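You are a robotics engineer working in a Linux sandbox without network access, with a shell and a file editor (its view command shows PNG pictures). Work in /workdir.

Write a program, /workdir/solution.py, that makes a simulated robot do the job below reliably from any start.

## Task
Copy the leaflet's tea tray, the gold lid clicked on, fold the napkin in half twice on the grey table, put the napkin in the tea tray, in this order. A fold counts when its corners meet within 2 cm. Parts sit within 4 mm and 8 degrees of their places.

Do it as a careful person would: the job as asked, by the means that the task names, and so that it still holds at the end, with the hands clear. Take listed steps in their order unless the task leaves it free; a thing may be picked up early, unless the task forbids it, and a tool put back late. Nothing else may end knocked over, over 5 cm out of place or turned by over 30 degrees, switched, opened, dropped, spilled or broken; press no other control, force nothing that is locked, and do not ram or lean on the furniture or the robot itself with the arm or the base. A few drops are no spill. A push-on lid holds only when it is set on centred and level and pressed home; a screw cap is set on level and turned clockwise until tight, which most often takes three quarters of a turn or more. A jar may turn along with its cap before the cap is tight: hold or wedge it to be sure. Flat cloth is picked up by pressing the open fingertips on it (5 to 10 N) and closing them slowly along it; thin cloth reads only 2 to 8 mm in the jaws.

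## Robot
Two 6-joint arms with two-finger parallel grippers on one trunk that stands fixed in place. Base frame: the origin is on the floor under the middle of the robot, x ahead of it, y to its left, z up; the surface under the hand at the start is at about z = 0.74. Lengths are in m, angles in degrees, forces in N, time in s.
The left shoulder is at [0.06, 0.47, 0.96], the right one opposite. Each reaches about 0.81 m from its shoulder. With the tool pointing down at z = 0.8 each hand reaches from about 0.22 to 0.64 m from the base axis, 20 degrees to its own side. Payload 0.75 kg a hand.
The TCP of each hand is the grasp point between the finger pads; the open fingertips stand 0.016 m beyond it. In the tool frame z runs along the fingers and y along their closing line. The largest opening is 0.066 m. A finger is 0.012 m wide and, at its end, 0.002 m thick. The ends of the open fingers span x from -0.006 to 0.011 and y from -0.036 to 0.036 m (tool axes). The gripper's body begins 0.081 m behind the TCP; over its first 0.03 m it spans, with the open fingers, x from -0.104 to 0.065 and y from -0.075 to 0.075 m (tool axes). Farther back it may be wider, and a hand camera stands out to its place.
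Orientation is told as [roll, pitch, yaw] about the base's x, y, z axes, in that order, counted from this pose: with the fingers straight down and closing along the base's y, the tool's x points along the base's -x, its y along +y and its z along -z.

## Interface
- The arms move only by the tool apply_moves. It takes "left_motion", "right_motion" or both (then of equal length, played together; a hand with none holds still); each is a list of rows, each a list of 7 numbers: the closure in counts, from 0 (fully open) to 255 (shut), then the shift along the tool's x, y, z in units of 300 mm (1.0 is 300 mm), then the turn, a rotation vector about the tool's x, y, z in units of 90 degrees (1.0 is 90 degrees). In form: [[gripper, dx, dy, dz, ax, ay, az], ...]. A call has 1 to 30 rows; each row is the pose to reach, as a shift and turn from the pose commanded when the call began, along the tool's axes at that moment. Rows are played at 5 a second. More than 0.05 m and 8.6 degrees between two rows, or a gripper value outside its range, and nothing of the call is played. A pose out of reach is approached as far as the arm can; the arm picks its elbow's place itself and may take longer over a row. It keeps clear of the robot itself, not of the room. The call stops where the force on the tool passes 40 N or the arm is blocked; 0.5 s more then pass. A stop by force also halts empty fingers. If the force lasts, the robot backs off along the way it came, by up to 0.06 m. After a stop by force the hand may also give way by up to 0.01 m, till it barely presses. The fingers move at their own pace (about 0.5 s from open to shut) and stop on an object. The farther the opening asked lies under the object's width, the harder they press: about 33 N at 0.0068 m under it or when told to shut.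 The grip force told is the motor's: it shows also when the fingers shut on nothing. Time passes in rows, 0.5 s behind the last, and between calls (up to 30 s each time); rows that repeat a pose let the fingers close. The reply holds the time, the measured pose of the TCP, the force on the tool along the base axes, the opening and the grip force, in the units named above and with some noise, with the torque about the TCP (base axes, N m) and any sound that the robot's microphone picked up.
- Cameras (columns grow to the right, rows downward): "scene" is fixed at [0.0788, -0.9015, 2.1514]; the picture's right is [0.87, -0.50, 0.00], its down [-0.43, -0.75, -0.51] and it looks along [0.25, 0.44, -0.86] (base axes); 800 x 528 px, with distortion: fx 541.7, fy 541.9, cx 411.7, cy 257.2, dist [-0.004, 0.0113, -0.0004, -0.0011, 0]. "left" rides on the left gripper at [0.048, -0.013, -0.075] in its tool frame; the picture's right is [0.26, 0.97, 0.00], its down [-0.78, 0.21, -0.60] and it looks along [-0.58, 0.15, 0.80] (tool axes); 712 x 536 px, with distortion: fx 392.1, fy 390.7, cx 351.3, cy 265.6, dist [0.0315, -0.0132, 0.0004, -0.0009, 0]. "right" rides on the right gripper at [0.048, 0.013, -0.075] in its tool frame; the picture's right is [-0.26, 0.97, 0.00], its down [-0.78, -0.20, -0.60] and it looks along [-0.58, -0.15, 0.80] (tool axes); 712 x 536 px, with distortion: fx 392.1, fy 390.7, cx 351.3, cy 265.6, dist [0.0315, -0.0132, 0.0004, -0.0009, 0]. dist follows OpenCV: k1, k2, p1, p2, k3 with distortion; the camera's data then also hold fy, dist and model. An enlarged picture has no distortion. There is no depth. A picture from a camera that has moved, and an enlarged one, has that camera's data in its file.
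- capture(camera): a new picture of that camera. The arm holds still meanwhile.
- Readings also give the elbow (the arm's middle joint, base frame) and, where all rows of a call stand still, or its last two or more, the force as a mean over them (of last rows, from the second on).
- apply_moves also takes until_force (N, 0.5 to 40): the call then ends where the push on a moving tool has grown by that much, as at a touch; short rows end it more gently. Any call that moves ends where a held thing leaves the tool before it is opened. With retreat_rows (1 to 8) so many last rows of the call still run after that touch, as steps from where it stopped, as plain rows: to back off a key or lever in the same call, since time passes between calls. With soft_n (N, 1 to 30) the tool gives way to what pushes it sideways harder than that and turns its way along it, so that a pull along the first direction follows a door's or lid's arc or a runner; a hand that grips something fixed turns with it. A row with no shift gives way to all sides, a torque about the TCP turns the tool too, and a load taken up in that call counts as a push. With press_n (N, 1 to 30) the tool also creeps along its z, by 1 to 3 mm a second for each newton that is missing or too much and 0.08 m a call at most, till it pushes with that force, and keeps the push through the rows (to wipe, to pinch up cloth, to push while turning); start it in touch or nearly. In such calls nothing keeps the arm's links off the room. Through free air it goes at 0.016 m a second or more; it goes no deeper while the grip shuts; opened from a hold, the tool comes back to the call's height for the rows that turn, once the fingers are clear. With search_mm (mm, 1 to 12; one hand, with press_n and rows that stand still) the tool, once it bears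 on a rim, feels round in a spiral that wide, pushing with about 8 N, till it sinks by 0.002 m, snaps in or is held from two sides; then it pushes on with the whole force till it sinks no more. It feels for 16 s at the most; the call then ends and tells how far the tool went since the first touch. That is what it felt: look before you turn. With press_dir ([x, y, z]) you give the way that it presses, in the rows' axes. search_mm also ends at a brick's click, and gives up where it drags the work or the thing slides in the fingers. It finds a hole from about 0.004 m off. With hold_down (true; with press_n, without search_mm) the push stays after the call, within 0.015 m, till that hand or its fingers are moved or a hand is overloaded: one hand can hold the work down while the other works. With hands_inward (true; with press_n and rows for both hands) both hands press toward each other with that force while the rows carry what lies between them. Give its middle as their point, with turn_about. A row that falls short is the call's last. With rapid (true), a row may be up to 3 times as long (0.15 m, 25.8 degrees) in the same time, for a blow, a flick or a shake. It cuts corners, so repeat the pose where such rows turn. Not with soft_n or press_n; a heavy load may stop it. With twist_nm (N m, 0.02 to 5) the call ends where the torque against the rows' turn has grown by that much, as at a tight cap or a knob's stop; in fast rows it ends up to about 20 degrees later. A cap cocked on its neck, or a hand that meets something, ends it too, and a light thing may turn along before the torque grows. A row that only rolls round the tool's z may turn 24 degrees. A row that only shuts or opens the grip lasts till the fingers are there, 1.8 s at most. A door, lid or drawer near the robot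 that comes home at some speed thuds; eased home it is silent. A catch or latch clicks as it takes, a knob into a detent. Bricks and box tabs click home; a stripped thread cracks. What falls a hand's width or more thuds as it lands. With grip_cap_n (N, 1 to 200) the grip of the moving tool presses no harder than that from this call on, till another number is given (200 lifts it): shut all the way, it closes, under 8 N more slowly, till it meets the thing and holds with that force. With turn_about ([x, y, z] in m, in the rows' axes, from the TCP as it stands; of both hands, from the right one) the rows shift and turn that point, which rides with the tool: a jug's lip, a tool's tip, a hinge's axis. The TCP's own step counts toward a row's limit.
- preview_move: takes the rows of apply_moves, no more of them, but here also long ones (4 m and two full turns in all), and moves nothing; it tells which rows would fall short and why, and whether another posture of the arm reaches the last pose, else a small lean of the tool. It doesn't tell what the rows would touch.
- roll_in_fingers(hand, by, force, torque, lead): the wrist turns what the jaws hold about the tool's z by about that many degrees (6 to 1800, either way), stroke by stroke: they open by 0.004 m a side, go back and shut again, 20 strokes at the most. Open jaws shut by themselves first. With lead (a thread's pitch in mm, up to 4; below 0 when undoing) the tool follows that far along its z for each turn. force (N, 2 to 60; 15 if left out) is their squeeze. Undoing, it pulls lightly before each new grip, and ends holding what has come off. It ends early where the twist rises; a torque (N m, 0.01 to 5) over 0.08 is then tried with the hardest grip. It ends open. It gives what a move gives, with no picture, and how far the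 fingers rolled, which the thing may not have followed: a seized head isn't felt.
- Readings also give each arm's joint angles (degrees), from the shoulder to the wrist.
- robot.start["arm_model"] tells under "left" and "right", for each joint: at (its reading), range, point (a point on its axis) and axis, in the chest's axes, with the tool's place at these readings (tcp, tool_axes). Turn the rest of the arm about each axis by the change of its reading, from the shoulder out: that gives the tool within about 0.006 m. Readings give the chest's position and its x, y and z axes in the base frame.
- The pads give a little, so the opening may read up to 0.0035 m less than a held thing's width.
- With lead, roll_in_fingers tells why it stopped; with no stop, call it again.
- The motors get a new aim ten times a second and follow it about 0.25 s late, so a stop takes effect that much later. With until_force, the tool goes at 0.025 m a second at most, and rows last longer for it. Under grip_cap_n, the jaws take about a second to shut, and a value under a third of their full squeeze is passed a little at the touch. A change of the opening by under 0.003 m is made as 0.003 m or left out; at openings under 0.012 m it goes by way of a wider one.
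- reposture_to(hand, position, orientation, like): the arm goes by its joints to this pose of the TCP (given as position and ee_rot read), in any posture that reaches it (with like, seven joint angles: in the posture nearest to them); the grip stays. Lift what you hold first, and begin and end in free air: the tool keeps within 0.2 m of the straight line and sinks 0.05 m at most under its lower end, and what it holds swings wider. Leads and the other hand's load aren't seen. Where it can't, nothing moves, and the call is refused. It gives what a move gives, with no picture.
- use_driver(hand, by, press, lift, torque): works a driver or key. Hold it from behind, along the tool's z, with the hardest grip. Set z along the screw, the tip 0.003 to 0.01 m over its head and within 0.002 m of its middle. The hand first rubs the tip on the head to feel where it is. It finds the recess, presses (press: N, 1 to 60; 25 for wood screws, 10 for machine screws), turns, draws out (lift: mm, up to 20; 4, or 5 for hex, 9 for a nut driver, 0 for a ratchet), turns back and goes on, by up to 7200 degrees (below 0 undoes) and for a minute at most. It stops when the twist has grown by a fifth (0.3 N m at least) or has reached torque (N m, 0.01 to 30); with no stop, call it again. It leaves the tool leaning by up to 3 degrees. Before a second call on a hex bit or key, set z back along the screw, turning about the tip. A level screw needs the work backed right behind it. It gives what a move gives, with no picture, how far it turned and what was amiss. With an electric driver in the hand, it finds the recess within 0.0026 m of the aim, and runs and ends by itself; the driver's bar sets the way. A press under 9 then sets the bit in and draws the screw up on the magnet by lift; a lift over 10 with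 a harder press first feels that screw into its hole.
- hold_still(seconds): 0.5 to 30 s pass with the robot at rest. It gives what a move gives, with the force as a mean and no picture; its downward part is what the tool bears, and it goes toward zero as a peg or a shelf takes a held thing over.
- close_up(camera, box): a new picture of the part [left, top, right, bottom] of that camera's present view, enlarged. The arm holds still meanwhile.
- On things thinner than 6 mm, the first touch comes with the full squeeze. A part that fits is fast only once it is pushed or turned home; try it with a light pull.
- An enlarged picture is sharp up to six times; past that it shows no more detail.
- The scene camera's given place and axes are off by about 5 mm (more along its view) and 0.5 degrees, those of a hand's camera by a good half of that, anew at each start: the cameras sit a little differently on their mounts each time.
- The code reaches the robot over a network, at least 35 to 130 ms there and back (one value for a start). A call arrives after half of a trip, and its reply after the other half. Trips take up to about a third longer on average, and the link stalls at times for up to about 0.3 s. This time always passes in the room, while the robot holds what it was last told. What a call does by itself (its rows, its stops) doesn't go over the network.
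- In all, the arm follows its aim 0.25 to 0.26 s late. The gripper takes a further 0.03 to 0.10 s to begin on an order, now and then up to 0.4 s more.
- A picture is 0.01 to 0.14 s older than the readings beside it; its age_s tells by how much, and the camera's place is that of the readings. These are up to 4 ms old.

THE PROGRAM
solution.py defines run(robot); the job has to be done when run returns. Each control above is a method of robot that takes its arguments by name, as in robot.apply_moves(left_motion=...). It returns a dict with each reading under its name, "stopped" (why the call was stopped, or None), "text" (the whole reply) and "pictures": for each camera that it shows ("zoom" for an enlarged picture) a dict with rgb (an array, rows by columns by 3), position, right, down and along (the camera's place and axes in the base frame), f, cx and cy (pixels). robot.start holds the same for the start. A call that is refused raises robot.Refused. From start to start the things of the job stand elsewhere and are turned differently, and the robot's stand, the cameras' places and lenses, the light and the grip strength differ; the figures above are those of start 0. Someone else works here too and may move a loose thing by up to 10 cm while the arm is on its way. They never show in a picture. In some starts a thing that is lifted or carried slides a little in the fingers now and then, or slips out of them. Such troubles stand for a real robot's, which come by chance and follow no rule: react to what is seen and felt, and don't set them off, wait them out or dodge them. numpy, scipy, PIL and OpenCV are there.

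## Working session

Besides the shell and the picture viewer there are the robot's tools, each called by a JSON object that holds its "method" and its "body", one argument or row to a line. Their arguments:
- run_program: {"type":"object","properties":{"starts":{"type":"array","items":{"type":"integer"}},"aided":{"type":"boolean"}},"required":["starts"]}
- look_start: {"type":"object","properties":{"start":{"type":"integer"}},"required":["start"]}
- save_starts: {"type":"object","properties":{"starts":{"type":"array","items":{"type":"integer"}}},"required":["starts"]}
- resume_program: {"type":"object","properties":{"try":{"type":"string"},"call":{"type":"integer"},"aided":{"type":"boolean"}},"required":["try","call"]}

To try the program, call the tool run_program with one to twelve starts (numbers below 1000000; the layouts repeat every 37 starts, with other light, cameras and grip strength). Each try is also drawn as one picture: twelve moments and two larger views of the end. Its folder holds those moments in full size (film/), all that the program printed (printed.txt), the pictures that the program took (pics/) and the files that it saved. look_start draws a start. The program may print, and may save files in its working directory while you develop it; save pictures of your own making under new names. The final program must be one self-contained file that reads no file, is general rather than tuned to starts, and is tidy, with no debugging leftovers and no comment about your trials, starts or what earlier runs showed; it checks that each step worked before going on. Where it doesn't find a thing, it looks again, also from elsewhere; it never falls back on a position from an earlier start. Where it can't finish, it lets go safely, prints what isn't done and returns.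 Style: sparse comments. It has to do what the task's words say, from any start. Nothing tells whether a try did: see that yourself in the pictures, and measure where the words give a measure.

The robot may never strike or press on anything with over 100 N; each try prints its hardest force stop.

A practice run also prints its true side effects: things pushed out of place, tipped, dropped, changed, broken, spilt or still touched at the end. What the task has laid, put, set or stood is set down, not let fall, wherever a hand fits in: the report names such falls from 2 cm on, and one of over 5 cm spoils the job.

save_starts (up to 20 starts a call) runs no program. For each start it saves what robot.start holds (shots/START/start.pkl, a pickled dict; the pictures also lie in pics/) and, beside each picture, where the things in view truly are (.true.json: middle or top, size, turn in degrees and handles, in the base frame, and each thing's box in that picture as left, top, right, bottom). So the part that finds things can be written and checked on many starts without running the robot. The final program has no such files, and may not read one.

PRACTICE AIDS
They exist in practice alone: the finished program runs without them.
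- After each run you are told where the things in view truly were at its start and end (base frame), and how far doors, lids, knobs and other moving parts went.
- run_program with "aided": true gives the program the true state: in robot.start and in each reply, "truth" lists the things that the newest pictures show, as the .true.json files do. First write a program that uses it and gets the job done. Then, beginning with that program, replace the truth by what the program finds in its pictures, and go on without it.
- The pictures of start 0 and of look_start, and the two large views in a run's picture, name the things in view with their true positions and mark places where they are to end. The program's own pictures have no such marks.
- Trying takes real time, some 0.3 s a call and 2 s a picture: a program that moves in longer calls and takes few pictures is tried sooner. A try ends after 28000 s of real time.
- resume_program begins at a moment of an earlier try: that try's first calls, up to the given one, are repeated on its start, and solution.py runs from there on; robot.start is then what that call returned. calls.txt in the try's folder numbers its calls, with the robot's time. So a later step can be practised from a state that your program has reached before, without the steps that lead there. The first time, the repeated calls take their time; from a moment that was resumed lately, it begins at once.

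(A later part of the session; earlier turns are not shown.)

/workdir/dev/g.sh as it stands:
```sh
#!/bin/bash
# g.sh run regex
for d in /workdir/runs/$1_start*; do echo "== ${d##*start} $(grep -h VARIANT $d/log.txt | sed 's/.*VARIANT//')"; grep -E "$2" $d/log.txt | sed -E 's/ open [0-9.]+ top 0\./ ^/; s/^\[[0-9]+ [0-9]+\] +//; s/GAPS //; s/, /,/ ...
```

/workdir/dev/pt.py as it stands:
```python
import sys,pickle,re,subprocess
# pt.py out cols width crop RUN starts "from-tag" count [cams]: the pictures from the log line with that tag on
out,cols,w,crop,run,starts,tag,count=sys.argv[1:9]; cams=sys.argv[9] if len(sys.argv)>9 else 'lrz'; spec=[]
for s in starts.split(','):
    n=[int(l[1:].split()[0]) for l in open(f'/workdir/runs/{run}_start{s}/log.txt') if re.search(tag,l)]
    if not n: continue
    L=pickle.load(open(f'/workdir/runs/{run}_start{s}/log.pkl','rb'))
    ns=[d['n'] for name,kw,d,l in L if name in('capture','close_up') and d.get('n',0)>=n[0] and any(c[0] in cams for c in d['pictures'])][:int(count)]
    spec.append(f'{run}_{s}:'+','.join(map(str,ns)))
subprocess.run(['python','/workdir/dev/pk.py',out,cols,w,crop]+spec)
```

{"method": "run_program", "body": {
  "starts": [12,49,86,123,160,197,234,271,308,345,382,419],
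  "aided": true
}}

```text
start 12: the program ran to its end; ended at 209 s after 97 calls; force stops 0; side effects: none; picture: runs/044_start12/film.png
truly, at the start (base frame, m): small tea cup middle [0.302, 0.528, 0.767], turned -171.0 degrees; small tea cup middle [0.642, 0.343, 0.767], turned 64.0 degrees; honey pot middle [0.728, 0.306, 0.777], turned -121.0 degrees; honey pot lid middle [0.284, 0.393, 0.754], turned 155.0 degrees; tea caddy middle [0.428, 0.483, 0.773], turned 168.0 degrees; tea strainer middle [0.464, 0.576, 0.754], turned -94.0 degrees; caddy lid middle [0.5, 0.399, 0.748], turned -68.0 degrees; napkin middle [0.458, 0.088, 0.74], its own corners [[0.283, 0.267, 0.741], [0.283, -0.077, 0.741], [0.624, -0.084, 0.741], [0.625, 0.26, 0.741]], 100% lying open; grey table top [0.585, 0.06, 0.74], turned -90.0 degrees; tea tray top [0.396, -0.285, 0.746], turned -90.0 degrees; tea tray middle [0.44, -0.285, 0.749], turned -90.0 degrees
truly, at the end (base frame, m): small tea cup middle [0.302, 0.528, 0.767], turned -171.0 degrees; small tea cup middle [0.642, 0.343, 0.767], turned 64.0 degrees; honey pot middle [0.728, 0.306, 0.777], turned -121.0 degrees; honey pot lid middle [0.284, 0.393, 0.754], turned 155.0 degrees; tea caddy middle [0.428, 0.483, 0.773], turned 168.0 degrees; tea strainer middle [0.464, 0.576, 0.754], turned -94.0 degrees; caddy lid middle [0.5, 0.399, 0.748], turned -68.0 degrees; napkin middle [0.401, -0.299, 0.753], its own corners [[0.513, -0.263, 0.765], [0.512, -0.281, 0.764], [0.441, -0.183, 0.749], [0.42, -0.182, 0.747]], 28% lying open; grey table top [0.585, 0.06, 0.74], turned -90.0 degrees; tea tray top [0.396, -0.285, 0.746], turned -90.0 degrees; tea tray middle [0.44, -0.285, 0.749], turned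 -90.0 degrees; tea tray leaflet middle [0.783, -0.22, 0.873], turned -79.0 degrees

start 49: the program ran to its end; ended at 203 s after 97 calls; force stops 0; side effects: none; picture: runs/044_start49/film.png
truly, at the start (base frame, m): small tea cup middle [0.302, 0.528, 0.767], turned -171.0 degrees; small tea cup middle [0.642, 0.343, 0.767], turned 64.0 degrees; honey pot middle [0.728, 0.306, 0.777], turned -121.0 degrees; honey pot lid middle [0.284, 0.393, 0.754], turned 155.0 degrees; tea caddy middle [0.428, 0.483, 0.773], turned 168.0 degrees; tea strainer middle [0.464, 0.576, 0.754], turned -94.0 degrees; caddy lid middle [0.5, 0.399, 0.748], turned -68.0 degrees; napkin middle [0.458, 0.088, 0.74], its own corners [[0.283, 0.267, 0.741], [0.283, -0.077, 0.741], [0.624, -0.084, 0.741], [0.625, 0.26, 0.741]], 100% lying open; grey table top [0.585, 0.06, 0.74], turned -90.0 degrees; tea tray top [0.396, -0.285, 0.746], turned -90.0 degrees; tea tray middle [0.44, -0.285, 0.749], turned -90.0 degrees
truly, at the end (base frame, m): small tea cup middle [0.302, 0.528, 0.767], turned -171.0 degrees; small tea cup middle [0.642, 0.343, 0.767], turned 64.0 degrees; honey pot middle [0.728, 0.306, 0.777], turned -121.0 degrees; honey pot lid middle [0.284, 0.393, 0.754], turned 155.0 degrees; tea caddy middle [0.428, 0.483, 0.773], turned 168.0 degrees; tea strainer middle [0.464, 0.576, 0.754], turned -94.0 degrees; caddy lid middle [0.5, 0.399, 0.748], turned -68.0 degrees; napkin middle [0.419, -0.336, 0.752], its own corners [[0.513, -0.264, 0.766], [0.51, -0.29, 0.764], [0.499, -0.264, 0.756], [0.511, -0.267, 0.765]], 25% lying open; grey table top [0.585, 0.06, 0.74], turned -90.0 degrees; tea tray top [0.396, -0.285, 0.746], turned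 -90.0 degrees; tea tray middle [0.44, -0.285, 0.749], turned -90.0 degrees; tea tray leaflet middle [0.783, -0.22, 0.873], turned -79.0 degrees

start 86: the program ran to its end; ended at 218 s after 108 calls; force stops 0; side effects: none; picture: runs/044_start86/film.png
truly, at the start (base frame, m): small tea cup middle [0.302, 0.528, 0.767], turned -171.0 degrees; small tea cup middle [0.642, 0.343, 0.767], turned 64.0 degrees; honey pot middle [0.728, 0.306, 0.777], turned -121.0 degrees; honey pot lid middle [0.284, 0.393, 0.754], turned 155.0 degrees; tea caddy middle [0.428, 0.484, 0.773], turned 168.0 degrees; tea strainer middle [0.464, 0.576, 0.754], turned -94.0 degrees; caddy lid middle [0.5, 0.4, 0.748], turned -68.0 degrees; napkin middle [0.458, 0.088, 0.74], its own corners [[0.283, 0.267, 0.741], [0.283, -0.076, 0.741], [0.624, -0.083, 0.741], [0.624, 0.26, 0.741]], 100% lying open; grey table top [0.585, 0.06, 0.74], turned -90.0 degrees; tea tray top [0.397, -0.285, 0.746], turned -90.0 degrees; tea tray middle [0.44, -0.285, 0.749], turned -90.0 degrees
truly, at the end (base frame, m): small tea cup middle [0.302, 0.528, 0.767], turned -171.0 degrees; small tea cup middle [0.642, 0.343, 0.767], turned 64.0 degrees; honey pot middle [0.728, 0.306, 0.777], turned -121.0 degrees; honey pot lid middle [0.284, 0.393, 0.754], turned 155.0 degrees; tea caddy middle [0.428, 0.484, 0.773], turned 168.0 degrees; tea strainer middle [0.464, 0.576, 0.754], turned -94.0 degrees; caddy lid middle [0.5, 0.4, 0.748], turned -68.0 degrees; napkin middle [0.398, -0.295, 0.756], its own corners [[0.462, -0.211, 0.747], [0.44, -0.19, 0.748], [0.432, -0.185, 0.748], [0.433, -0.19, 0.747]], 25% lying open; grey table top [0.585, 0.06, 0.74], turned -90.0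 degrees; tea tray top [0.397, -0.285, 0.746], turned -90.0 degrees; tea tray middle [0.44, -0.285, 0.749], turned -90.0 degrees; tea tray leaflet middle [0.783, -0.22, 0.873], turned -79.0 degrees

start 123: the program ran to its end; ended at 206 s after 96 calls; force stops 0; side effects: none; picture: runs/044_start123/film.png
truly, at the start (base frame, m): small tea cup middle [0.302, 0.528, 0.767], turned -171.0 degrees; small tea cup middle [0.642, 0.343, 0.767], turned 64.0 degrees; honey pot middle [0.728, 0.306, 0.777], turned -121.0 degrees; honey pot lid middle [0.284, 0.393, 0.754], turned 155.0 degrees; tea caddy middle [0.428, 0.483, 0.773], turned 168.0 degrees; tea strainer middle [0.464, 0.576, 0.754], turned -94.0 degrees; caddy lid middle [0.5, 0.399, 0.748], turned -68.0 degrees; napkin middle [0.458, 0.088, 0.74], its own corners [[0.283, 0.267, 0.741], [0.283, -0.077, 0.741], [0.624, -0.084, 0.741], [0.625, 0.26, 0.741]], 100% lying open; grey table top [0.585, 0.06, 0.74], turned -90.0 degrees; tea tray top [0.396, -0.285, 0.746], turned -90.0 degrees; tea tray middle [0.44, -0.285, 0.749], turned -90.0 degrees
truly, at the end (base frame, m): small tea cup middle [0.302, 0.528, 0.767], turned -171.0 degrees; small tea cup middle [0.642, 0.343, 0.767], turned 64.0 degrees; honey pot middle [0.728, 0.306, 0.777], turned -121.0 degrees; honey pot lid middle [0.284, 0.393, 0.754], turned 155.0 degrees; tea caddy middle [0.428, 0.483, 0.773], turned 168.0 degrees; tea strainer middle [0.464, 0.576, 0.754], turned -94.0 degrees; caddy lid middle [0.5, 0.399, 0.748], turned -68.0 degrees; napkin middle [0.411, -0.315, 0.753], its own corners [[0.506, -0.242, 0.759], [0.469, -0.232, 0.75], [0.476, -0.221, 0.748], [0.462, -0.213, 0.747]], 27%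 lying open; grey table top [0.585, 0.06, 0.74], turned -90.0 degrees; tea tray top [0.396, -0.285, 0.746], turned -90.0 degrees; tea tray middle [0.44, -0.285, 0.749], turned -90.0 degrees; tea tray leaflet middle [0.783, -0.22, 0.873], turned -79.0 degrees

start 160: the program ran to its end; ended at 213 s after 102 calls; force stops 0; side effects: none; picture: runs/044_start160/film.png
truly, at the start (base frame, m): small tea cup middle [0.302, 0.528, 0.767], turned -171.0 degrees; small tea cup middle [0.642, 0.343, 0.767], turned 64.0 degrees; honey pot middle [0.728, 0.306, 0.777], turned -121.0 degrees; honey pot lid middle [0.284, 0.393, 0.754], turned 155.0 degrees; tea caddy middle [0.428, 0.484, 0.773], turned 168.0 degrees; tea strainer middle [0.464, 0.576, 0.754], turned -94.0 degrees; caddy lid middle [0.5, 0.4, 0.748], turned -68.0 degrees; napkin middle [0.458, 0.088, 0.74], its own corners [[0.283, 0.267, 0.741], [0.283, -0.076, 0.741], [0.624, -0.083, 0.741], [0.624, 0.26, 0.741]], 100% lying open; grey table top [0.585, 0.06, 0.74], turned -90.0 degrees; tea tray top [0.397, -0.285, 0.746], turned -90.0 degrees; tea tray middle [0.44, -0.285, 0.749], turned -90.0 degrees
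truly, at the end (base frame, m): small tea cup middle [0.302, 0.528, 0.767], turned -171.0 degrees; small tea cup middle [0.642, 0.343, 0.767], turned 64.0 degrees; honey pot middle [0.728, 0.306, 0.777], turned -121.0 degrees; honey pot lid middle [0.284, 0.393, 0.754], turned 155.0 degrees; tea caddy middle [0.428, 0.484, 0.773], turned 168.0 degrees; tea strainer middle [0.464, 0.576, 0.754], turned -94.0 degrees; caddy lid middle [0.5, 0.4, 0.748], turned -68.0 degrees; napkin middle [0.417, -0.304, 0.75], its own corners [[0.505, -0.219, 0.747], [0.494, -0.235, 0.75], [0.49, -0.214, 0.749], [0.49, -0.214, 0.748]], 27% lying open; grey table top [0.585, 0.06, 0.74], turned -90.0 degrees; tea tray top [0.396, -0.285, 0.746], turned -90.0 degrees; tea tray middle [0.44, -0.285, 0.749], turned -90.0 degrees; tea tray leaflet middle [0.783, -0.22, 0.873], turned -79.0 degrees

start 197: the program ran to its end; ended at 215 s after 112 calls; force stops 0; side effects: none; picture: runs/044_start197/film.png
truly, at the start (base frame, m): small tea cup middle [0.302, 0.528, 0.767], turned -171.0 degrees; small tea cup middle [0.642, 0.343, 0.767], turned 64.0 degrees; honey pot middle [0.728, 0.306, 0.777], turned -121.0 degrees; honey pot lid middle [0.284, 0.393, 0.754], turned 155.0 degrees; tea caddy middle [0.428, 0.484, 0.773], turned 168.0 degrees; tea strainer middle [0.464, 0.576, 0.754], turned -94.0 degrees; caddy lid middle [0.5, 0.4, 0.748], turned -68.0 degrees; napkin middle [0.458, 0.088, 0.74], its own corners [[0.283, 0.267, 0.741], [0.283, -0.076, 0.741], [0.624, -0.083, 0.741], [0.624, 0.26, 0.741]], 100% lying open; grey table top [0.585, 0.06, 0.74], turned -90.0 degrees; tea tray top [0.397, -0.285, 0.746], turned -90.0 degrees; tea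 tray middle [0.44, -0.285, 0.749], turned -90.0 degrees
truly, at the end (base frame, m): small tea cup middle [0.302, 0.528, 0.767], turned -171.0 degrees; small tea cup middle [0.642, 0.343, 0.767], turned 64.0 degrees; honey pot middle [0.728, 0.306, 0.777], turned -121.0 degrees; honey pot lid middle [0.284, 0.393, 0.754], turned 155.0 degrees; tea caddy middle [0.428, 0.484, 0.773], turned 168.0 degrees; tea strainer middle [0.464, 0.576, 0.754], turned -94.0 degrees; caddy lid middle [0.5, 0.4, 0.748], turned -68.0 degrees; napkin middle [0.521, 0.059, 0.75], its own corners [[0.528, -0.035, 0.741], [0.543, -0.028, 0.743], [0.55, -0.028, 0.742], [0.551, -0.02, 0.741]], 19% lying open; grey table top [0.585, 0.06, 0.74], turned -90.0 degrees; tea tray top [0.397, -0.285, 0.746], turned -90.0 degrees; tea tray middle [0.44, -0.285, 0.749], turned -90.0 degrees; tea tray leaflet middle [0.783, -0.22, 0.873], turned -79.0 degrees

start 234: the program ran to its end; ended at 194 s after 95 calls; force stops 0; side effects: none; picture: runs/044_start234/film.png
truly, at the start (base frame, m): small tea cup middle [0.302, 0.528, 0.767], turned -171.0 degrees; small tea cup middle [0.642, 0.343, 0.767], turned 64.0 degrees; honey pot middle [0.728, 0.306, 0.777], turned -121.0 degrees; honey pot lid middle [0.284, 0.393, 0.754], turned 155.0 degrees; tea caddy middle [0.428, 0.483, 0.773], turned 168.0 degrees; tea strainer middle [0.464, 0.576, 0.754], turned -94.0 degrees; caddy lid middle [0.5, 0.399, 0.748], turned -68.0 degrees; napkin middle [0.458, 0.088, 0.74], its own corners [[0.283, 0.267, 0.741], [0.283, -0.077, 0.741], [0.624, -0.084, 0.741], [0.625, 0.26, 0.741]], 100% lying open; grey table top [0.585, 0.06, 0.74], turned -90.0 degrees; tea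 tray top [0.396, -0.285, 0.746], turned -90.0 degrees; tea tray middle [0.44, -0.285, 0.749], turned -90.0 degrees
truly, at the end (base frame, m): small tea cup middle [0.302, 0.528, 0.767], turned -171.0 degrees; small tea cup middle [0.642, 0.343, 0.767], turned 64.0 degrees; honey pot middle [0.728, 0.306, 0.777], turned -121.0 degrees; honey pot lid middle [0.284, 0.393, 0.754], turned 155.0 degrees; tea caddy middle [0.428, 0.483, 0.773], turned 168.0 degrees; caddy lid middle [0.5, 0.399, 0.748], turned -68.0 degrees; napkin middle [0.421, -0.322, 0.755], its own corners [[0.504, -0.25, 0.747], [0.499, -0.256, 0.749], [0.493, -0.246, 0.748], [0.498, -0.25, 0.748]], 25% lying open; grey table top [0.585, 0.06, 0.74], turned -90.0 degrees; tea tray top [0.396, -0.285, 0.746], turned -90.0 degrees; tea tray middle [0.44, -0.285, 0.749], turned -90.0 degrees; tea tray leaflet middle [0.783, -0.22, 0.873], turned -79.0 degrees

start 271: the program ran to its end; ended at 214 s after 96 calls; force stops 0; side effects: none; picture: runs/044_start271/film.png
truly, at the start (base frame, m): small tea cup middle [0.302, 0.528, 0.767], turned -171.0 degrees; small tea cup middle [0.642, 0.343, 0.767], turned 64.0 degrees; honey pot middle [0.728, 0.306, 0.777], turned -121.0 degrees; honey pot lid middle [0.284, 0.393, 0.754], turned 155.0 degrees; tea caddy middle [0.428, 0.483, 0.773], turned 168.0 degrees; tea strainer middle [0.464, 0.576, 0.754], turned -94.0 degrees; caddy lid middle [0.5, 0.399, 0.748], turned -68.0 degrees; napkin middle [0.458, 0.088, 0.74], its own corners [[0.283, 0.267, 0.741], [0.283, -0.077, 0.741], [0.624, -0.084, 0.741], [0.625, 0.26, 0.741]], 100% lying open; grey table top [0.585, 0.06, 0.74], turned -90.0 degrees; tea tray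 top [0.396, -0.285, 0.746], turned -90.0 degrees; tea tray middle [0.44, -0.285, 0.749], turned -90.0 degrees
truly, at the end (base frame, m): small tea cup middle [0.302, 0.528, 0.767], turned -171.0 degrees; small tea cup middle [0.642, 0.343, 0.767], turned 64.0 degrees; honey pot middle [0.728, 0.306, 0.777], turned -121.0 degrees; honey pot lid middle [0.284, 0.393, 0.754], turned 155.0 degrees; tea caddy middle [0.428, 0.483, 0.773], turned 168.0 degrees; tea strainer middle [0.464, 0.576, 0.754], turned -94.0 degrees; caddy lid middle [0.5, 0.399, 0.748], turned -68.0 degrees; napkin middle [0.416, -0.317, 0.751], its own corners [[0.505, -0.24, 0.747], [0.484, -0.226, 0.748], [0.478, -0.227, 0.748], [0.474, -0.225, 0.747]], 26% lying open; grey table top [0.585, 0.06, 0.74], turned -90.0 degrees; tea tray top [0.396, -0.285, 0.746], turned -90.0 degrees; tea tray middle [0.44, -0.285, 0.749], turned -90.0 degrees; tea tray leaflet middle [0.783, -0.22, 0.873], turned -79.0 degrees

start 308: the program ran to its end; ended at 217 s after 106 calls; force stops 0; side effects: none; picture: runs/044_start308/film.png
truly, at the start (base frame, m): small tea cup middle [0.302, 0.528, 0.767], turned -171.0 degrees; small tea cup middle [0.642, 0.343, 0.767], turned 64.0 degrees; honey pot middle [0.728, 0.306, 0.777], turned -121.0 degrees; tea caddy middle [0.428, 0.483, 0.773], turned 168.0 degrees; tea strainer middle [0.464, 0.576, 0.754], turned -94.0 degrees; caddy lid middle [0.5, 0.399, 0.748], turned -68.0 degrees; napkin middle [0.458, 0.088, 0.74], its own corners [[0.283, 0.267, 0.741], [0.283, -0.077, 0.741], [0.624, -0.084, 0.741], [0.625, 0.26, 0.741]], 100% lying open; grey table top [0.585, 0.06, 0.74], turned -90.0 degrees; tea tray top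 [0.396, -0.285, 0.746], turned -90.0 degrees
truly, at the end (base frame, m): small tea cup middle [0.302, 0.528, 0.767], turned -171.0 degrees; small tea cup middle [0.642, 0.343, 0.767], turned 64.0 degrees; honey pot middle [0.728, 0.306, 0.777], turned -121.0 degrees; honey pot lid middle [0.284, 0.393, 0.754], turned 155.0 degrees; tea caddy middle [0.428, 0.483, 0.773], turned 168.0 degrees; tea strainer middle [0.464, 0.576, 0.754], turned -94.0 degrees; caddy lid middle [0.5, 0.399, 0.748], turned -68.0 degrees; napkin middle [0.448, -0.338, 0.757], its own corners [[0.568, -0.28, 0.759], [0.517, -0.305, 0.765], [0.517, -0.301, 0.765], [0.553, -0.265, 0.757]], 25% lying open; grey table top [0.585, 0.06, 0.74], turned -90.0 degrees; tea tray top [0.446, -0.462, 0.746], turned -74.0 degrees; tea tray middle [0.488, -0.45, 0.749], turned -74.0 degrees; tea tray leaflet middle [0.783, -0.22, 0.873], turned -79.0 degrees

start 345: the program ran to its end; ended at 220 s after 100 calls; force stops 0; side effects: none; picture: runs/044_start345/film.png
truly, at the start (base frame, m): small tea cup middle [0.302, 0.528, 0.767], turned -171.0 degrees; small tea cup middle [0.642, 0.343, 0.767], turned 64.0 degrees; honey pot middle [0.728, 0.306, 0.777], turned -121.0 degrees; honey pot lid middle [0.284, 0.393, 0.754], turned 155.0 degrees; tea caddy middle [0.428, 0.483, 0.773], turned 168.0 degrees; tea strainer middle [0.464, 0.576, 0.754], turned -94.0 degrees; caddy lid middle [0.5, 0.399, 0.748], turned -68.0 degrees; napkin middle [0.458, 0.088, 0.74], its own corners [[0.283, 0.267, 0.741], [0.283, -0.077, 0.741], [0.624, -0.084, 0.741], [0.625, 0.26, 0.741]], 100% lying open; grey table top [0.585, 0.06, 0.74], turned -90.0 degrees; tea tray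 top [0.396, -0.285, 0.746], turned -90.0 degrees
truly, at the end (base frame, m): small tea cup middle [0.302, 0.528, 0.767], turned -171.0 degrees; small tea cup middle [0.642, 0.343, 0.767], turned 64.0 degrees; honey pot middle [0.728, 0.306, 0.777], turned -121.0 degrees; honey pot lid middle [0.284, 0.393, 0.754], turned 155.0 degrees; tea caddy middle [0.428, 0.483, 0.773], turned 168.0 degrees; tea strainer middle [0.464, 0.576, 0.754], turned -94.0 degrees; caddy lid middle [0.5, 0.399, 0.748], turned -68.0 degrees; napkin middle [0.417, -0.309, 0.751], its own corners [[0.505, -0.222, 0.75], [0.49, -0.247, 0.75], [0.486, -0.219, 0.749], [0.486, -0.211, 0.748]], 27% lying open; grey table top [0.585, 0.06, 0.74], turned -90.0 degrees; tea tray top [0.396, -0.285, 0.746], turned -90.0 degrees; tea tray middle [0.44, -0.285, 0.749], turned -90.0 degrees; tea tray leaflet middle [0.783, -0.22, 0.873], turned -79.0 degrees

start 382: the program ran to its end; ended at 195 s after 96 calls; force stops 0; side effects: none; picture: runs/044_start382/film.png
truly, at the start (base frame, m): small tea cup middle [0.302, 0.528, 0.767], turned -171.0 degrees; small tea cup middle [0.642, 0.343, 0.767], turned 64.0 degrees; honey pot middle [0.728, 0.306, 0.777], turned -121.0 degrees; honey pot lid middle [0.284, 0.393, 0.754], turned 155.0 degrees; tea caddy middle [0.428, 0.483, 0.773], turned 168.0 degrees; tea strainer middle [0.464, 0.576, 0.754], turned -94.0 degrees; caddy lid middle [0.5, 0.399, 0.748], turned -68.0 degrees; napkin middle [0.458, 0.088, 0.74], its own corners [[0.283, 0.267, 0.741], [0.283, -0.077, 0.741], [0.624, -0.084, 0.741], [0.625, 0.26, 0.741]], 100% lying open; grey table top [0.585, 0.06, 0.74], turned -90.0 degrees; tea tray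 top [0.396, -0.285, 0.746], turned -90.0 degrees; tea tray middle [0.44, -0.285, 0.749], turned -90.0 degrees
truly, at the end (base frame, m): small tea cup middle [0.302, 0.528, 0.767], turned -171.0 degrees; small tea cup middle [0.642, 0.343, 0.767], turned 64.0 degrees; honey pot middle [0.728, 0.306, 0.777], turned -121.0 degrees; honey pot lid middle [0.284, 0.393, 0.754], turned 155.0 degrees; tea caddy middle [0.428, 0.483, 0.773], turned 168.0 degrees; tea strainer middle [0.464, 0.576, 0.754], turned -94.0 degrees; caddy lid middle [0.5, 0.399, 0.748], turned -68.0 degrees; napkin middle [0.42, -0.31, 0.75], its own corners [[0.505, -0.221, 0.747], [0.505, -0.265, 0.757], [0.499, -0.226, 0.749], [0.501, -0.224, 0.748]], 27% lying open; grey table top [0.585, 0.06, 0.74], turned -90.0 degrees; tea tray top [0.396, -0.285, 0.746], turned -90.0 degrees; tea tray middle [0.44, -0.285, 0.749], turned -90.0 degrees; tea tray leaflet middle [0.783, -0.22, 0.873], turned -79.0 degrees

start 419: the program ran to its end; ended at 217 s after 108 calls; force stops 0; side effects: none; picture: runs/044_start419/film.png
truly, at the start (base frame, m): small tea cup middle [0.302, 0.528, 0.767], turned -171.0 degrees; small tea cup middle [0.642, 0.343, 0.767], turned 64.0 degrees; honey pot middle [0.728, 0.306, 0.777], turned -121.0 degrees; honey pot lid middle [0.284, 0.393, 0.754], turned 155.0 degrees; tea caddy middle [0.428, 0.483, 0.773], turned 168.0 degrees; tea strainer middle [0.464, 0.576, 0.754], turned -94.0 degrees; caddy lid middle [0.5, 0.399, 0.748], turned -68.0 degrees; napkin middle [0.458, 0.088, 0.74], its own corners [[0.283, 0.267, 0.741], [0.283, -0.077, 0.741], [0.624, -0.084, 0.741], [0.625, 0.26, 0.741]], 100% lying open; grey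 table top [0.585, 0.06, 0.74], turned -90.0 degrees; tea tray top [0.396, -0.285, 0.746], turned -90.0 degrees; tea tray middle [0.44, -0.285, 0.749], turned -90.0 degrees
truly, at the end (base frame, m): small tea cup middle [0.302, 0.528, 0.767], turned -171.0 degrees; small tea cup middle [0.642, 0.343, 0.767], turned 64.0 degrees; honey pot middle [0.728, 0.306, 0.777], turned -121.0 degrees; honey pot lid middle [0.284, 0.393, 0.754], turned 155.0 degrees; tea caddy middle [0.428, 0.483, 0.773], turned 168.0 degrees; tea strainer middle [0.464, 0.576, 0.754], turned -94.0 degrees; caddy lid middle [0.5, 0.399, 0.748], turned -68.0 degrees; napkin middle [0.403, -0.28, 0.756], its own corners [[0.425, -0.18, 0.747], [0.448, -0.2, 0.747], [0.339, -0.159, 0.747], [0.392, -0.161, 0.747]], 24% lying open; grey table top [0.585, 0.06, 0.74], turned -90.0 degrees; tea tray top [0.396, -0.285, 0.746], turned -90.0 degrees; tea tray middle [0.44, -0.285, 0.749], turned -90.0 degrees; tea tray leaflet middle [0.783, -0.22, 0.873], turned -79.0 degrees
```

```bash
cd /workdir && dev/g.sh 044 "FOLD 1|inset|2 hang|2 laid|FOLD 2|PINCH 3|3 lifted|3 turned|IN TRAY|SHORT|STOP" 130
```

```text
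== 12  (10, 0, 0, 18, 90)
FOLD 1 [[4,-7,0],[5,-7,0],[-12,-344,0],[-11,-344,0]] ^755
inset 10.2 12.2
call 53 STOPPED stopped in row 6 (left hand): the held thing left the tool; the commanded pose is now the measured one
2 hang0 [[72,28,-32],[84,-5,-39],[12,-25,7],[24,-58,0]] ^954
2 hang1 [[-53,100,-10],[-13,110,-21],[21,1,10],[61,11,-1]] ^924
2 laid [[-25,85,0],[29,107,0],[13,-3,0],[67,19,0]] ^781
FOLD 2 [[-26,86,-1],[29,108,0],[14,-3,0],[69,19,1]] ^783
PINCH 3 0.0064 inner moved [-4.8  5.2]
3 lifted [[-10,90,0],[55,104,-1],[3,-5,1],[68,9,0]] ^795
3 turned [[-108,52,0],[-69,94,-1],[4,0,1],[43,42,0]] ^795
IN TRAY [[-93,81,-18],[-71,98,-15],[-1,-18,-1],[21,-1,2]] ^786
== 123  (10, 0, -1.5, 24, 60)
FOLD 1 [[4,-9,-1],[5,-9,0],[-5,-344,-1],[-4,-344,0]] ^755
inset 11.4 11
2 hang0 [[27,1,-19],[-1,11,-12],[13,-48,2],[-15,-38,9]] ^948
2 hang1 [[1,28,-19],[3,-3,-13],[37,23,3],[39,-8,9]] ^925
2 laid [[1,40,-1],[5,-3,-1],[22,26,1],[26,-17,1]] ^776
FOLD 2 [[1,39,-1],[5,-4,-1],[24,25,1],[28,-18,1]] ^772
PINCH 3 0.009 inner moved [-4.8  5.9]
3 lifted [[1,43,-1],[8,-8,-4],[19,37,4],[26,-14,1]] ^799
3 turned [[-44,39,0],[9,8,-2],[-36,21,2],[17,-10,0]] ^804
IN TRAY [[-44,29,-12],[7,11,-2],[-37,10,-9],[14,-8,1]] ^777
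== 160  (28, 0, -1.5, 18, 90)
FOLD 1 [[6,-7,0],[6,-6,0],[-18,-344,0],[-18,-343,0]] ^755
inset 9.8 11.8
call 55 STOPPED stopped in row 8 (left hand): the held thing left the tool; the commanded pose is now the measured one
2 hang0 [[9,-1,-2],[1,1,-9],[8,-50,4],[0,-48,-3]] ^946
2 hang1 [[4,10,-3],[1,0,-10],[33,18,4],[30,8,-3]] ^923
call 67 SHORT left hand out of reach,approached as far as the arm can: row 6 (row 6: joint 6 at its end (1 is at the shoulder); sh
2 laid [[11,17,0],[4,-2,-1],[21,16,1],[14,-3,0]] ^8
call 69 SHORT left hand out of reach,approached as far as the arm can: row 2 (row 2: joint 6 at its end (1 is at the shoulder); sh
FOLD 2 [[10,17,0],[4,-2,-1],[19,14,1],[13,-5,0]] ^775
PINCH 3 0.0101 inner moved [-2.2  4.3]
3 lifted [[10,19,0],[7,-4,-2],[16,18,2],[13,-5,0]] ^788
3 turned [[-17,12,0],[3,15,-2],[-14,8,2],[6,11,0]] ^792
IN TRAY [[-15,5,1],[-4,21,-1],[-11,-16,3],[0,0,1]] ^772
== 197  (42, 0, -1.5, 24, 90)
FOLD 1 [[6,-7,0],[5,-8,0],[-13,-343,0],[-14,-344,0]] ^755
inset 9.8 11
call 54 STOPPED stopped in row 6 (left hand): the held thing left the tool; the commanded pose is now the measured one
2 hang0 [[15,0,-3],[2,6,-10],[12,-34,7],[-1,-28,0]] ^949
2 hang1 [[-2,19,-5],[0,1,-10],[16,20,6],[18,2,1]] ^924
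call 66 SHORT left hand out of reach,approached as far as the arm can: row 3 (row 3: joint 6 at its end (1 is at the shoulder); sh
2 laid [[21,18,0],[6,0,-1],[17,12,1],[2,-6,0]] ^892
call 68 SHORT left hand out of reach,approached as far as the arm can: row 3 (row 3: joint 6 at its end (1 is at the shoulder); sh
FOLD 2 [[20,19,0],[7,2,-1],[14,10,2],[1,-7,1]] ^791
call 88 SHORT right hand out of reach,approached as far as the arm can: row 9 (row 9: joint 2 at its end (1 is at the shoulder); s
call 89 SHORT right hand out of reach,approached as far as the arm can: row 2 (row 2: joint 2 at its end (1 is at the shoulder); s
call 90 SHORT right hand out of reach,approached as far as the arm can: row 1 (row 1: joint 2 at its end (1 is at the shoulder); s
call 91 SHORT right hand out of reach,approached as far as the arm can: row 2 (row 2: joint 2 at its end (1 is at the shoulder); s
call 92 SHORT right hand out of reach,approached as far as the arm can: row 1 (row 1: joint 2 at its end (1 is at the shoulder); s
call 93 SHORT right hand out of reach,approached as far as the arm can: row 2 (row 2: joint 2 at its end (1 is at the shoulder); s
call 94 SHORT right hand out of reach,approached as far as the arm can: row 1 (row 1: joint 2 at its end (1 is at the shoulder); s
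call 95 SHORT right hand out of reach,approached as far as the arm can: row 2 (row 2: joint 2 at its end (1 is at the shoulder); s
call 96 SHORT right hand out of reach,approached as far as the arm can: row 2 (row 2: joint 2 at its end (1 is at the shoulder); s
call 97 SHORT right hand out of reach,approached as far as the arm can: row 1 (row 1: joint 2 at its end (1 is at the shoulder); s
PINCH 3 0.0158 inner moved [-21.3  -0.1]
3 lifted [[23,15,0],[7,0,-1],[15,7,2],[-1,-8,1]] ^789
3 turned [[23,15,0],[7,0,-1],[15,7,2],[-1,-8,1]] ^789
IN TRAY [[23,15,0],[7,0,-1],[15,7,2],[-1,-8,1]] ^789
== 234  (10, 15, 0, 24, 90)
FOLD 1 [[3,-7,-1],[7,-8,0],[-8,-343,-1],[-4,-344,0]] ^756
inset 10.6 13.4
2 hang0 [[2,-3,-4],[10,9,-10],[4,-35,4],[12,-23,-2]] ^951
2 hang1 [[4,4,-5],[-4,14,-17],[26,3,10],[18,13,-2]] ^926
2 laid [[20,11,0],[9,8,-2],[18,10,2],[7,7,0]] ^776
FOLD 2 [[20,12,0],[8,8,-2],[19,10,2],[7,6,0]] ^766
PINCH 3 0.0041 inner moved [-6.2  5.6]
3 lifted [[20,11,0],[8,5,-2],[19,11,2],[7,5,0]] ^796
3 turned [[-5,18,0],[-3,9,-2],[-5,17,2],[-3,8,0]] ^802
IN TRAY [[-6,0,1],[-6,10,-1],[-5,-6,2],[-5,4,0]] ^778
== 271  (28, 15, 0, 18, 60)
FOLD 1 [[3,-8,-1],[7,-7,0],[-9,-344,-1],[-5,-343,0]] ^755
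inset 11.8 13
2 hang0 [[13,-2,-9],[10,8,-10],[17,-51,2],[14,-41,1]] ^952
2 hang1 [[2,17,-10],[1,11,-11],[44,19,3],[43,13,2]] ^926
call 62 SHORT left hand out of reach,approached as far as the arm can: row 6 (row 6: joint 6 at its end (1 is at the shoulder); sh
2 laid [[27,30,0],[6,11,0],[25,12,0],[4,-7,0]] ^807
call 64 SHORT left hand out of reach,approached as far as the arm can: row 2 (row 2: joint 6 at its end (1 is at the shoulder); sh
FOLD 2 [[25,29,0],[5,11,0],[22,9,0],[2,-9,0]] ^783
PINCH 3 0.0067 inner moved [-5.4  4.9]
3 lifted [[19,26,0],[3,8,0],[17,10,0],[1,-8,0]] ^799
3 turned [[-26,19,0],[-7,2,0],[-12,17,1],[7,0,1]] ^799
IN TRAY [[-31,15,0],[-6,-1,0],[-21,14,1],[4,-2,1]] ^774
== 308  (42, 15, 0, 24, 60)
FOLD 1 [[5,-8,0],[5,-7,0],[-12,-344,0],[-12,-343,0]] ^755
inset 9.8 11
call 53 STOPPED stopped in row 9 (left hand): the held thing left the tool; the commanded pose is now the measured one
2 hang0 [[12,-2,-1],[0,7,-6],[11,-35,3],[-1,-26,-2]] ^947
2 hang1 [[3,16,-4],[0,1,-9],[35,18,5],[32,3,0]] ^924
call 65 SHORT left hand out of reach,approached as far as the arm can: row 3 (row 3: joint 6 at its end (1 is at the shoulder); sh
2 laid [[27,18,0],[8,0,-1],[22,13,1],[3,-5,0]] ^893
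call 67 SHORT left hand out of reach,approached as far as the arm can: row 2 (row 2: joint 6 at its end (1 is at the shoulder); sh
FOLD 2 [[25,20,0],[7,1,-1],[22,12,1],[4,-7,0]] ^803
call 87 SHORT right hand out of reach,approached as far as the arm can: row 10 (row 10: joint 2 at its end (1 is at the shoulder);
call 88 SHORT right hand out of reach,approached as far as the arm can: row 2 (row 2: joint 2 at its end (1 is at the shoulder); s
call 89 SHORT right hand out of reach,approached as far as the arm can: row 1 (row 1: joint 2 at its end (1 is at the shoulder); s
call 90 SHORT right hand out of reach,approached as far as the arm can: row 2 (row 2: joint 2 at its end (1 is at the shoulder); s
PINCH 3 0.004 inner moved [-16.1  -4.7]
3 lifted [[26,22,0],[7,0,-2],[22,19,2],[3,-3,0]] ^791
3 turned [[-20,22,0],[1,5,-1],[-22,-20,3],[-1,-37,2]] ^821
IN TRAY [[-15,15,-2],[0,4,0],[-51,-25,6],[-36,-36,8]] ^789
== 345  (10, 15, -1.5, 18, 60)
FOLD 1 [[6,-7,0],[5,-7,0],[-10,-344,0],[-11,-344,0]] ^755
inset 10.6 11.4
2 hang0 [[13,-1,-1],[-2,1,-5],[11,-31,3],[-4,-29,-1]] ^944
2 hang1 [[-3,17,-5],[0,0,-7],[10,20,3],[13,3,1]] ^921
2 laid [[11,20,0],[4,1,-1],[9,16,2],[2,-3,1]] ^77
FOLD 2 [[10,20,0],[4,2,-1],[9,15,2],[3,-3,1]] ^77
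PINCH 3 0.0086 inner moved [-6.8  6.1]
3 lifted [[10,20,1],[7,-1,-1],[-3,18,3],[-6,-3,1]] ^793
3 turned [[-19,12,1],[3,14,-1],[-18,-10,3],[4,-8,1]] ^807
IN TRAY [[-19,11,-2],[-4,28,-1],[-15,-25,0],[0,-8,1]] ^776
== 382  (28, 15, -1.5, 24, 90)
FOLD 1 [[4,-8,-1],[7,-8,0],[-13,-344,-1],[-10,-344,0]] ^755
inset 9.8 13.4
2 hang0 [[4,-1,2],[20,7,-37],[-17,-35,41],[-1,-27,2]] ^953
2 hang1 [[2,8,1],[3,17,-38],[26,-8,43],[27,1,4]] ^931
call 61 SHORT left hand out of reach,approached as far as the arm can: row 6 (row 6: joint 6 at its end (1 is at the shoulder); sh
2 laid [[1,5,1],[33,8,0],[-29,-11,2],[3,-8,1]] ^797
call 63 SHORT left hand out of reach,approached as far as the arm can: row 2 (row 2: joint 6 at its end (1 is at the shoulder); sh
FOLD 2 [[0,6,1],[33,9,0],[-29,-11,2],[4,-8,1]] ^782
PINCH 3 0.0059 inner moved [-5.9  5.1]
3 lifted [[0,6,1],[33,4,-1],[-29,-5,3],[4,-7,1]] ^798
3 turned [[-5,0,1],[3,36,0],[-1,-35,2],[7,1,1]] ^803
IN TRAY [[-4,-3,1],[-6,39,-8],[0,-44,10],[-2,-2,1]] ^774
== 419  (42, 15, -1.5, 18, 90)
FOLD 1 [[3,-7,-1],[4,-7,0],[-11,-343,-1],[-10,-343,0]] ^755
inset 9.4 10.6
2 hang0 [[0,6,-1],[14,-30,0],[21,-66,-1],[35,-102,0]] ^945
2 hang1 [[-24,17,0],[17,25,0],[32,3,0],[73,11,0]] ^915
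call 63 SHORT left hand out of reach,approached as far as the arm can: row 3 (row 3: joint 6 at its end (1 is at the shoulder); sh
2 laid [[-22,20,-1],[17,18,0],[35,8,0],[74,6,1]] ^889
call 65 SHORT left hand out of reach,approached as far as the arm can: row 3 (row 3: joint 6 at its end (1 is at the shoulder); sh
FOLD 2 [[-22,20,0],[15,14,0],[37,11,0],[74,5,0]] ^804
call 85 SHORT right hand out of reach,approached as far as the arm can: row 5 (row 5: joint 2 at its end (1 is at the shoulder); s
call 86 SHORT right hand out of reach,approached as far as the arm can: row 1 (row 1: joint 2 at its end (1 is at the shoulder); s
call 87 SHORT right hand out of reach,approached as far as the arm can: row 1 (row 1: joint 2 at its end (1 is at the shoulder); s
call 88 SHORT right hand out of reach,approached as far as the arm can: row 1 (row 1: joint 2 at its end (1 is at the shoulder); s
call 89 SHORT right hand out of reach,approached as far as the arm can: row 1 (row 1: joint 2 at its end (1 is at the shoulder); s
call 90 SHORT right hand out of reach,approached as far as the arm can: row 2 (row 2: joint 2 at its end (1 is at the shoulder); s
call 91 SHORT right hand out of reach,approached as far as the arm can: row 2 (row 2: joint 2 at its end (1 is at the shoulder); s
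call 92 SHORT right hand out of reach,approached as far as the arm can: row 2 (row 2: joint 2 at its end (1 is at the shoulder); s
call 93 SHORT right hand out of reach,approached as far as the arm can: row 1 (row 1: joint 2 at its end (1 is at the shoulder); s
call 94 SHORT right hand out of reach,approached as far as the arm can: row 2 (row 2: joint 2 at its end (1 is at the shoulder); s
PINCH 3 0.0316 inner moved [-6.6 -1.3]
3 lifted [[-25,19,0],[13,43,0],[40,4,0],[78,28,0]] ^795
3 turned [[-6,-7,0],[-82,66,0],[26,-21,0],[-50,52,0]] ^788
IN TRAY [[-33,19,0],[-109,41,0],[23,-20,0],[-53,2,0]] ^783
== 49  (28, 0, 0, 24, 60)
FOLD 1 [[2,-7,-1],[5,-8,0],[-10,-343,-1],[-7,-344,0]] ^754
inset 6.2 10.6
2 hang0 [[-18,3,9],[25,1,-18],[-32,-19,26],[11,-21,-1]] ^95
2 hang1 [[-4,-16,11],[6,20,-22],[18,-22,30],[28,14,-3]] ^921
call 63 SHORT left hand out of reach,approached as far as the arm can: row 6 (row 6: joint 6 at its end (1 is at the shoulder); sh
2 laid [[6,4,1],[19,26,2],[-4,-7,0],[9,15,1]] ^804
call 65 SHORT left hand out of reach,approached as far as the arm can: row 2 (row 2: joint 6 at its end (1 is at the shoulder); sh
FOLD 2 [[6,4,1],[15,21,1],[1,-2,1],[10,15,1]] ^759
PINCH 3 0.0059 inner moved [-8.6  5. ]
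3 lifted [[5,5,1],[20,14,0],[-10,8,2],[5,17,1]] ^802
3 turned [[-4,3,1],[-10,25,-1],[-9,-16,3],[-15,6,1]] ^808
IN TRAY [[-2,-3,-1],[-11,26,-8],[-3,-26,-2],[-12,3,-9]] ^777
== 86  (42, 0, 0, 18, 60)
FOLD 1 [[3,-8,-1],[9,-8,0],[-10,-344,-1],[-4,-344,0]] ^755
inset 10.6 12.6
2 hang0 [[11,1,-5],[8,5,-13],[1,-34,7],[-2,-30,-1]] ^95
2 hang1 [[4,13,-7],[4,10,-15],[9,8,9],[9,5,1]] ^925
call 62 SHORT left hand out of reach,approached as far as the arm can: row 3 (row 3: joint 6 at its end (1 is at the shoulder); sh
2 laid [[26,1,0],[12,5,0],[18,-4,1],[4,0,1]] ^893
call 64 SHORT left hand out of reach,approached as far as the arm can: row 3 (row 3: joint 6 at its end (1 is at the shoulder); sh
FOLD 2 [[24,2,0],[11,4,-2],[16,-6,2],[3,-4,0]] ^798
call 84 SHORT right hand out of reach,approached as far as the arm can: row 8 (row 8: joint 2 at its end (1 is at the shoulder); s
call 85 SHORT right hand out of reach,approached as far as the arm can: row 2 (row 2: joint 2 at its end (1 is at the shoulder); s
call 86 SHORT right hand out of reach,approached as far as the arm can: row 2 (row 2: joint 2 at its end (1 is at the shoulder); s
call 87 SHORT right hand out of reach,approached as far as the arm can: row 2 (row 2: joint 2 at its end (1 is at the shoulder); s
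call 88 SHORT right hand out of reach,approached as far as the arm can: row 1 (row 1: joint 2 at its end (1 is at the shoulder); s
call 89 SHORT right hand out of reach,approached as far as the arm can: row 2 (row 2: joint 2 at its end (1 is at the shoulder); s
call 90 SHORT right hand out of reach,approached as far as the arm can: row 3 (row 3: joint 2 at its end (1 is at the shoulder); s
call 91 SHORT right hand out of reach,approached as far as the arm can: row 2 (row 2: joint 2 at its end (1 is at the shoulder); s
call 92 SHORT right hand out of reach,approached as far as the arm can: row 1 (row 1: joint 2 at its end (1 is at the shoulder); s
call 93 SHORT right hand out of reach,approached as far as the arm can: row 1 (row 1: joint 2 at its end (1 is at the shoulder); s
PINCH 3 0.0105 inner moved [-19.8  -2.7]
3 lifted [[29,13,0],[9,4,0],[24,8,1],[4,-1,1]] ^795
3 turned [[-17,29,0],[-5,9,0],[-11,23,1],[1,3,1]] ^797
IN TRAY [[-29,21,0],[-8,5,0],[-22,21,1],[-1,5,1]] ^789
```

```bash
cd /workdir && python dev/pt.py dev/n088.jpg 4 500 - 044 12,49,86,123,160,197,234,271,308,345,382,419 "FOLD 2" 1 r
```

```text
12
```

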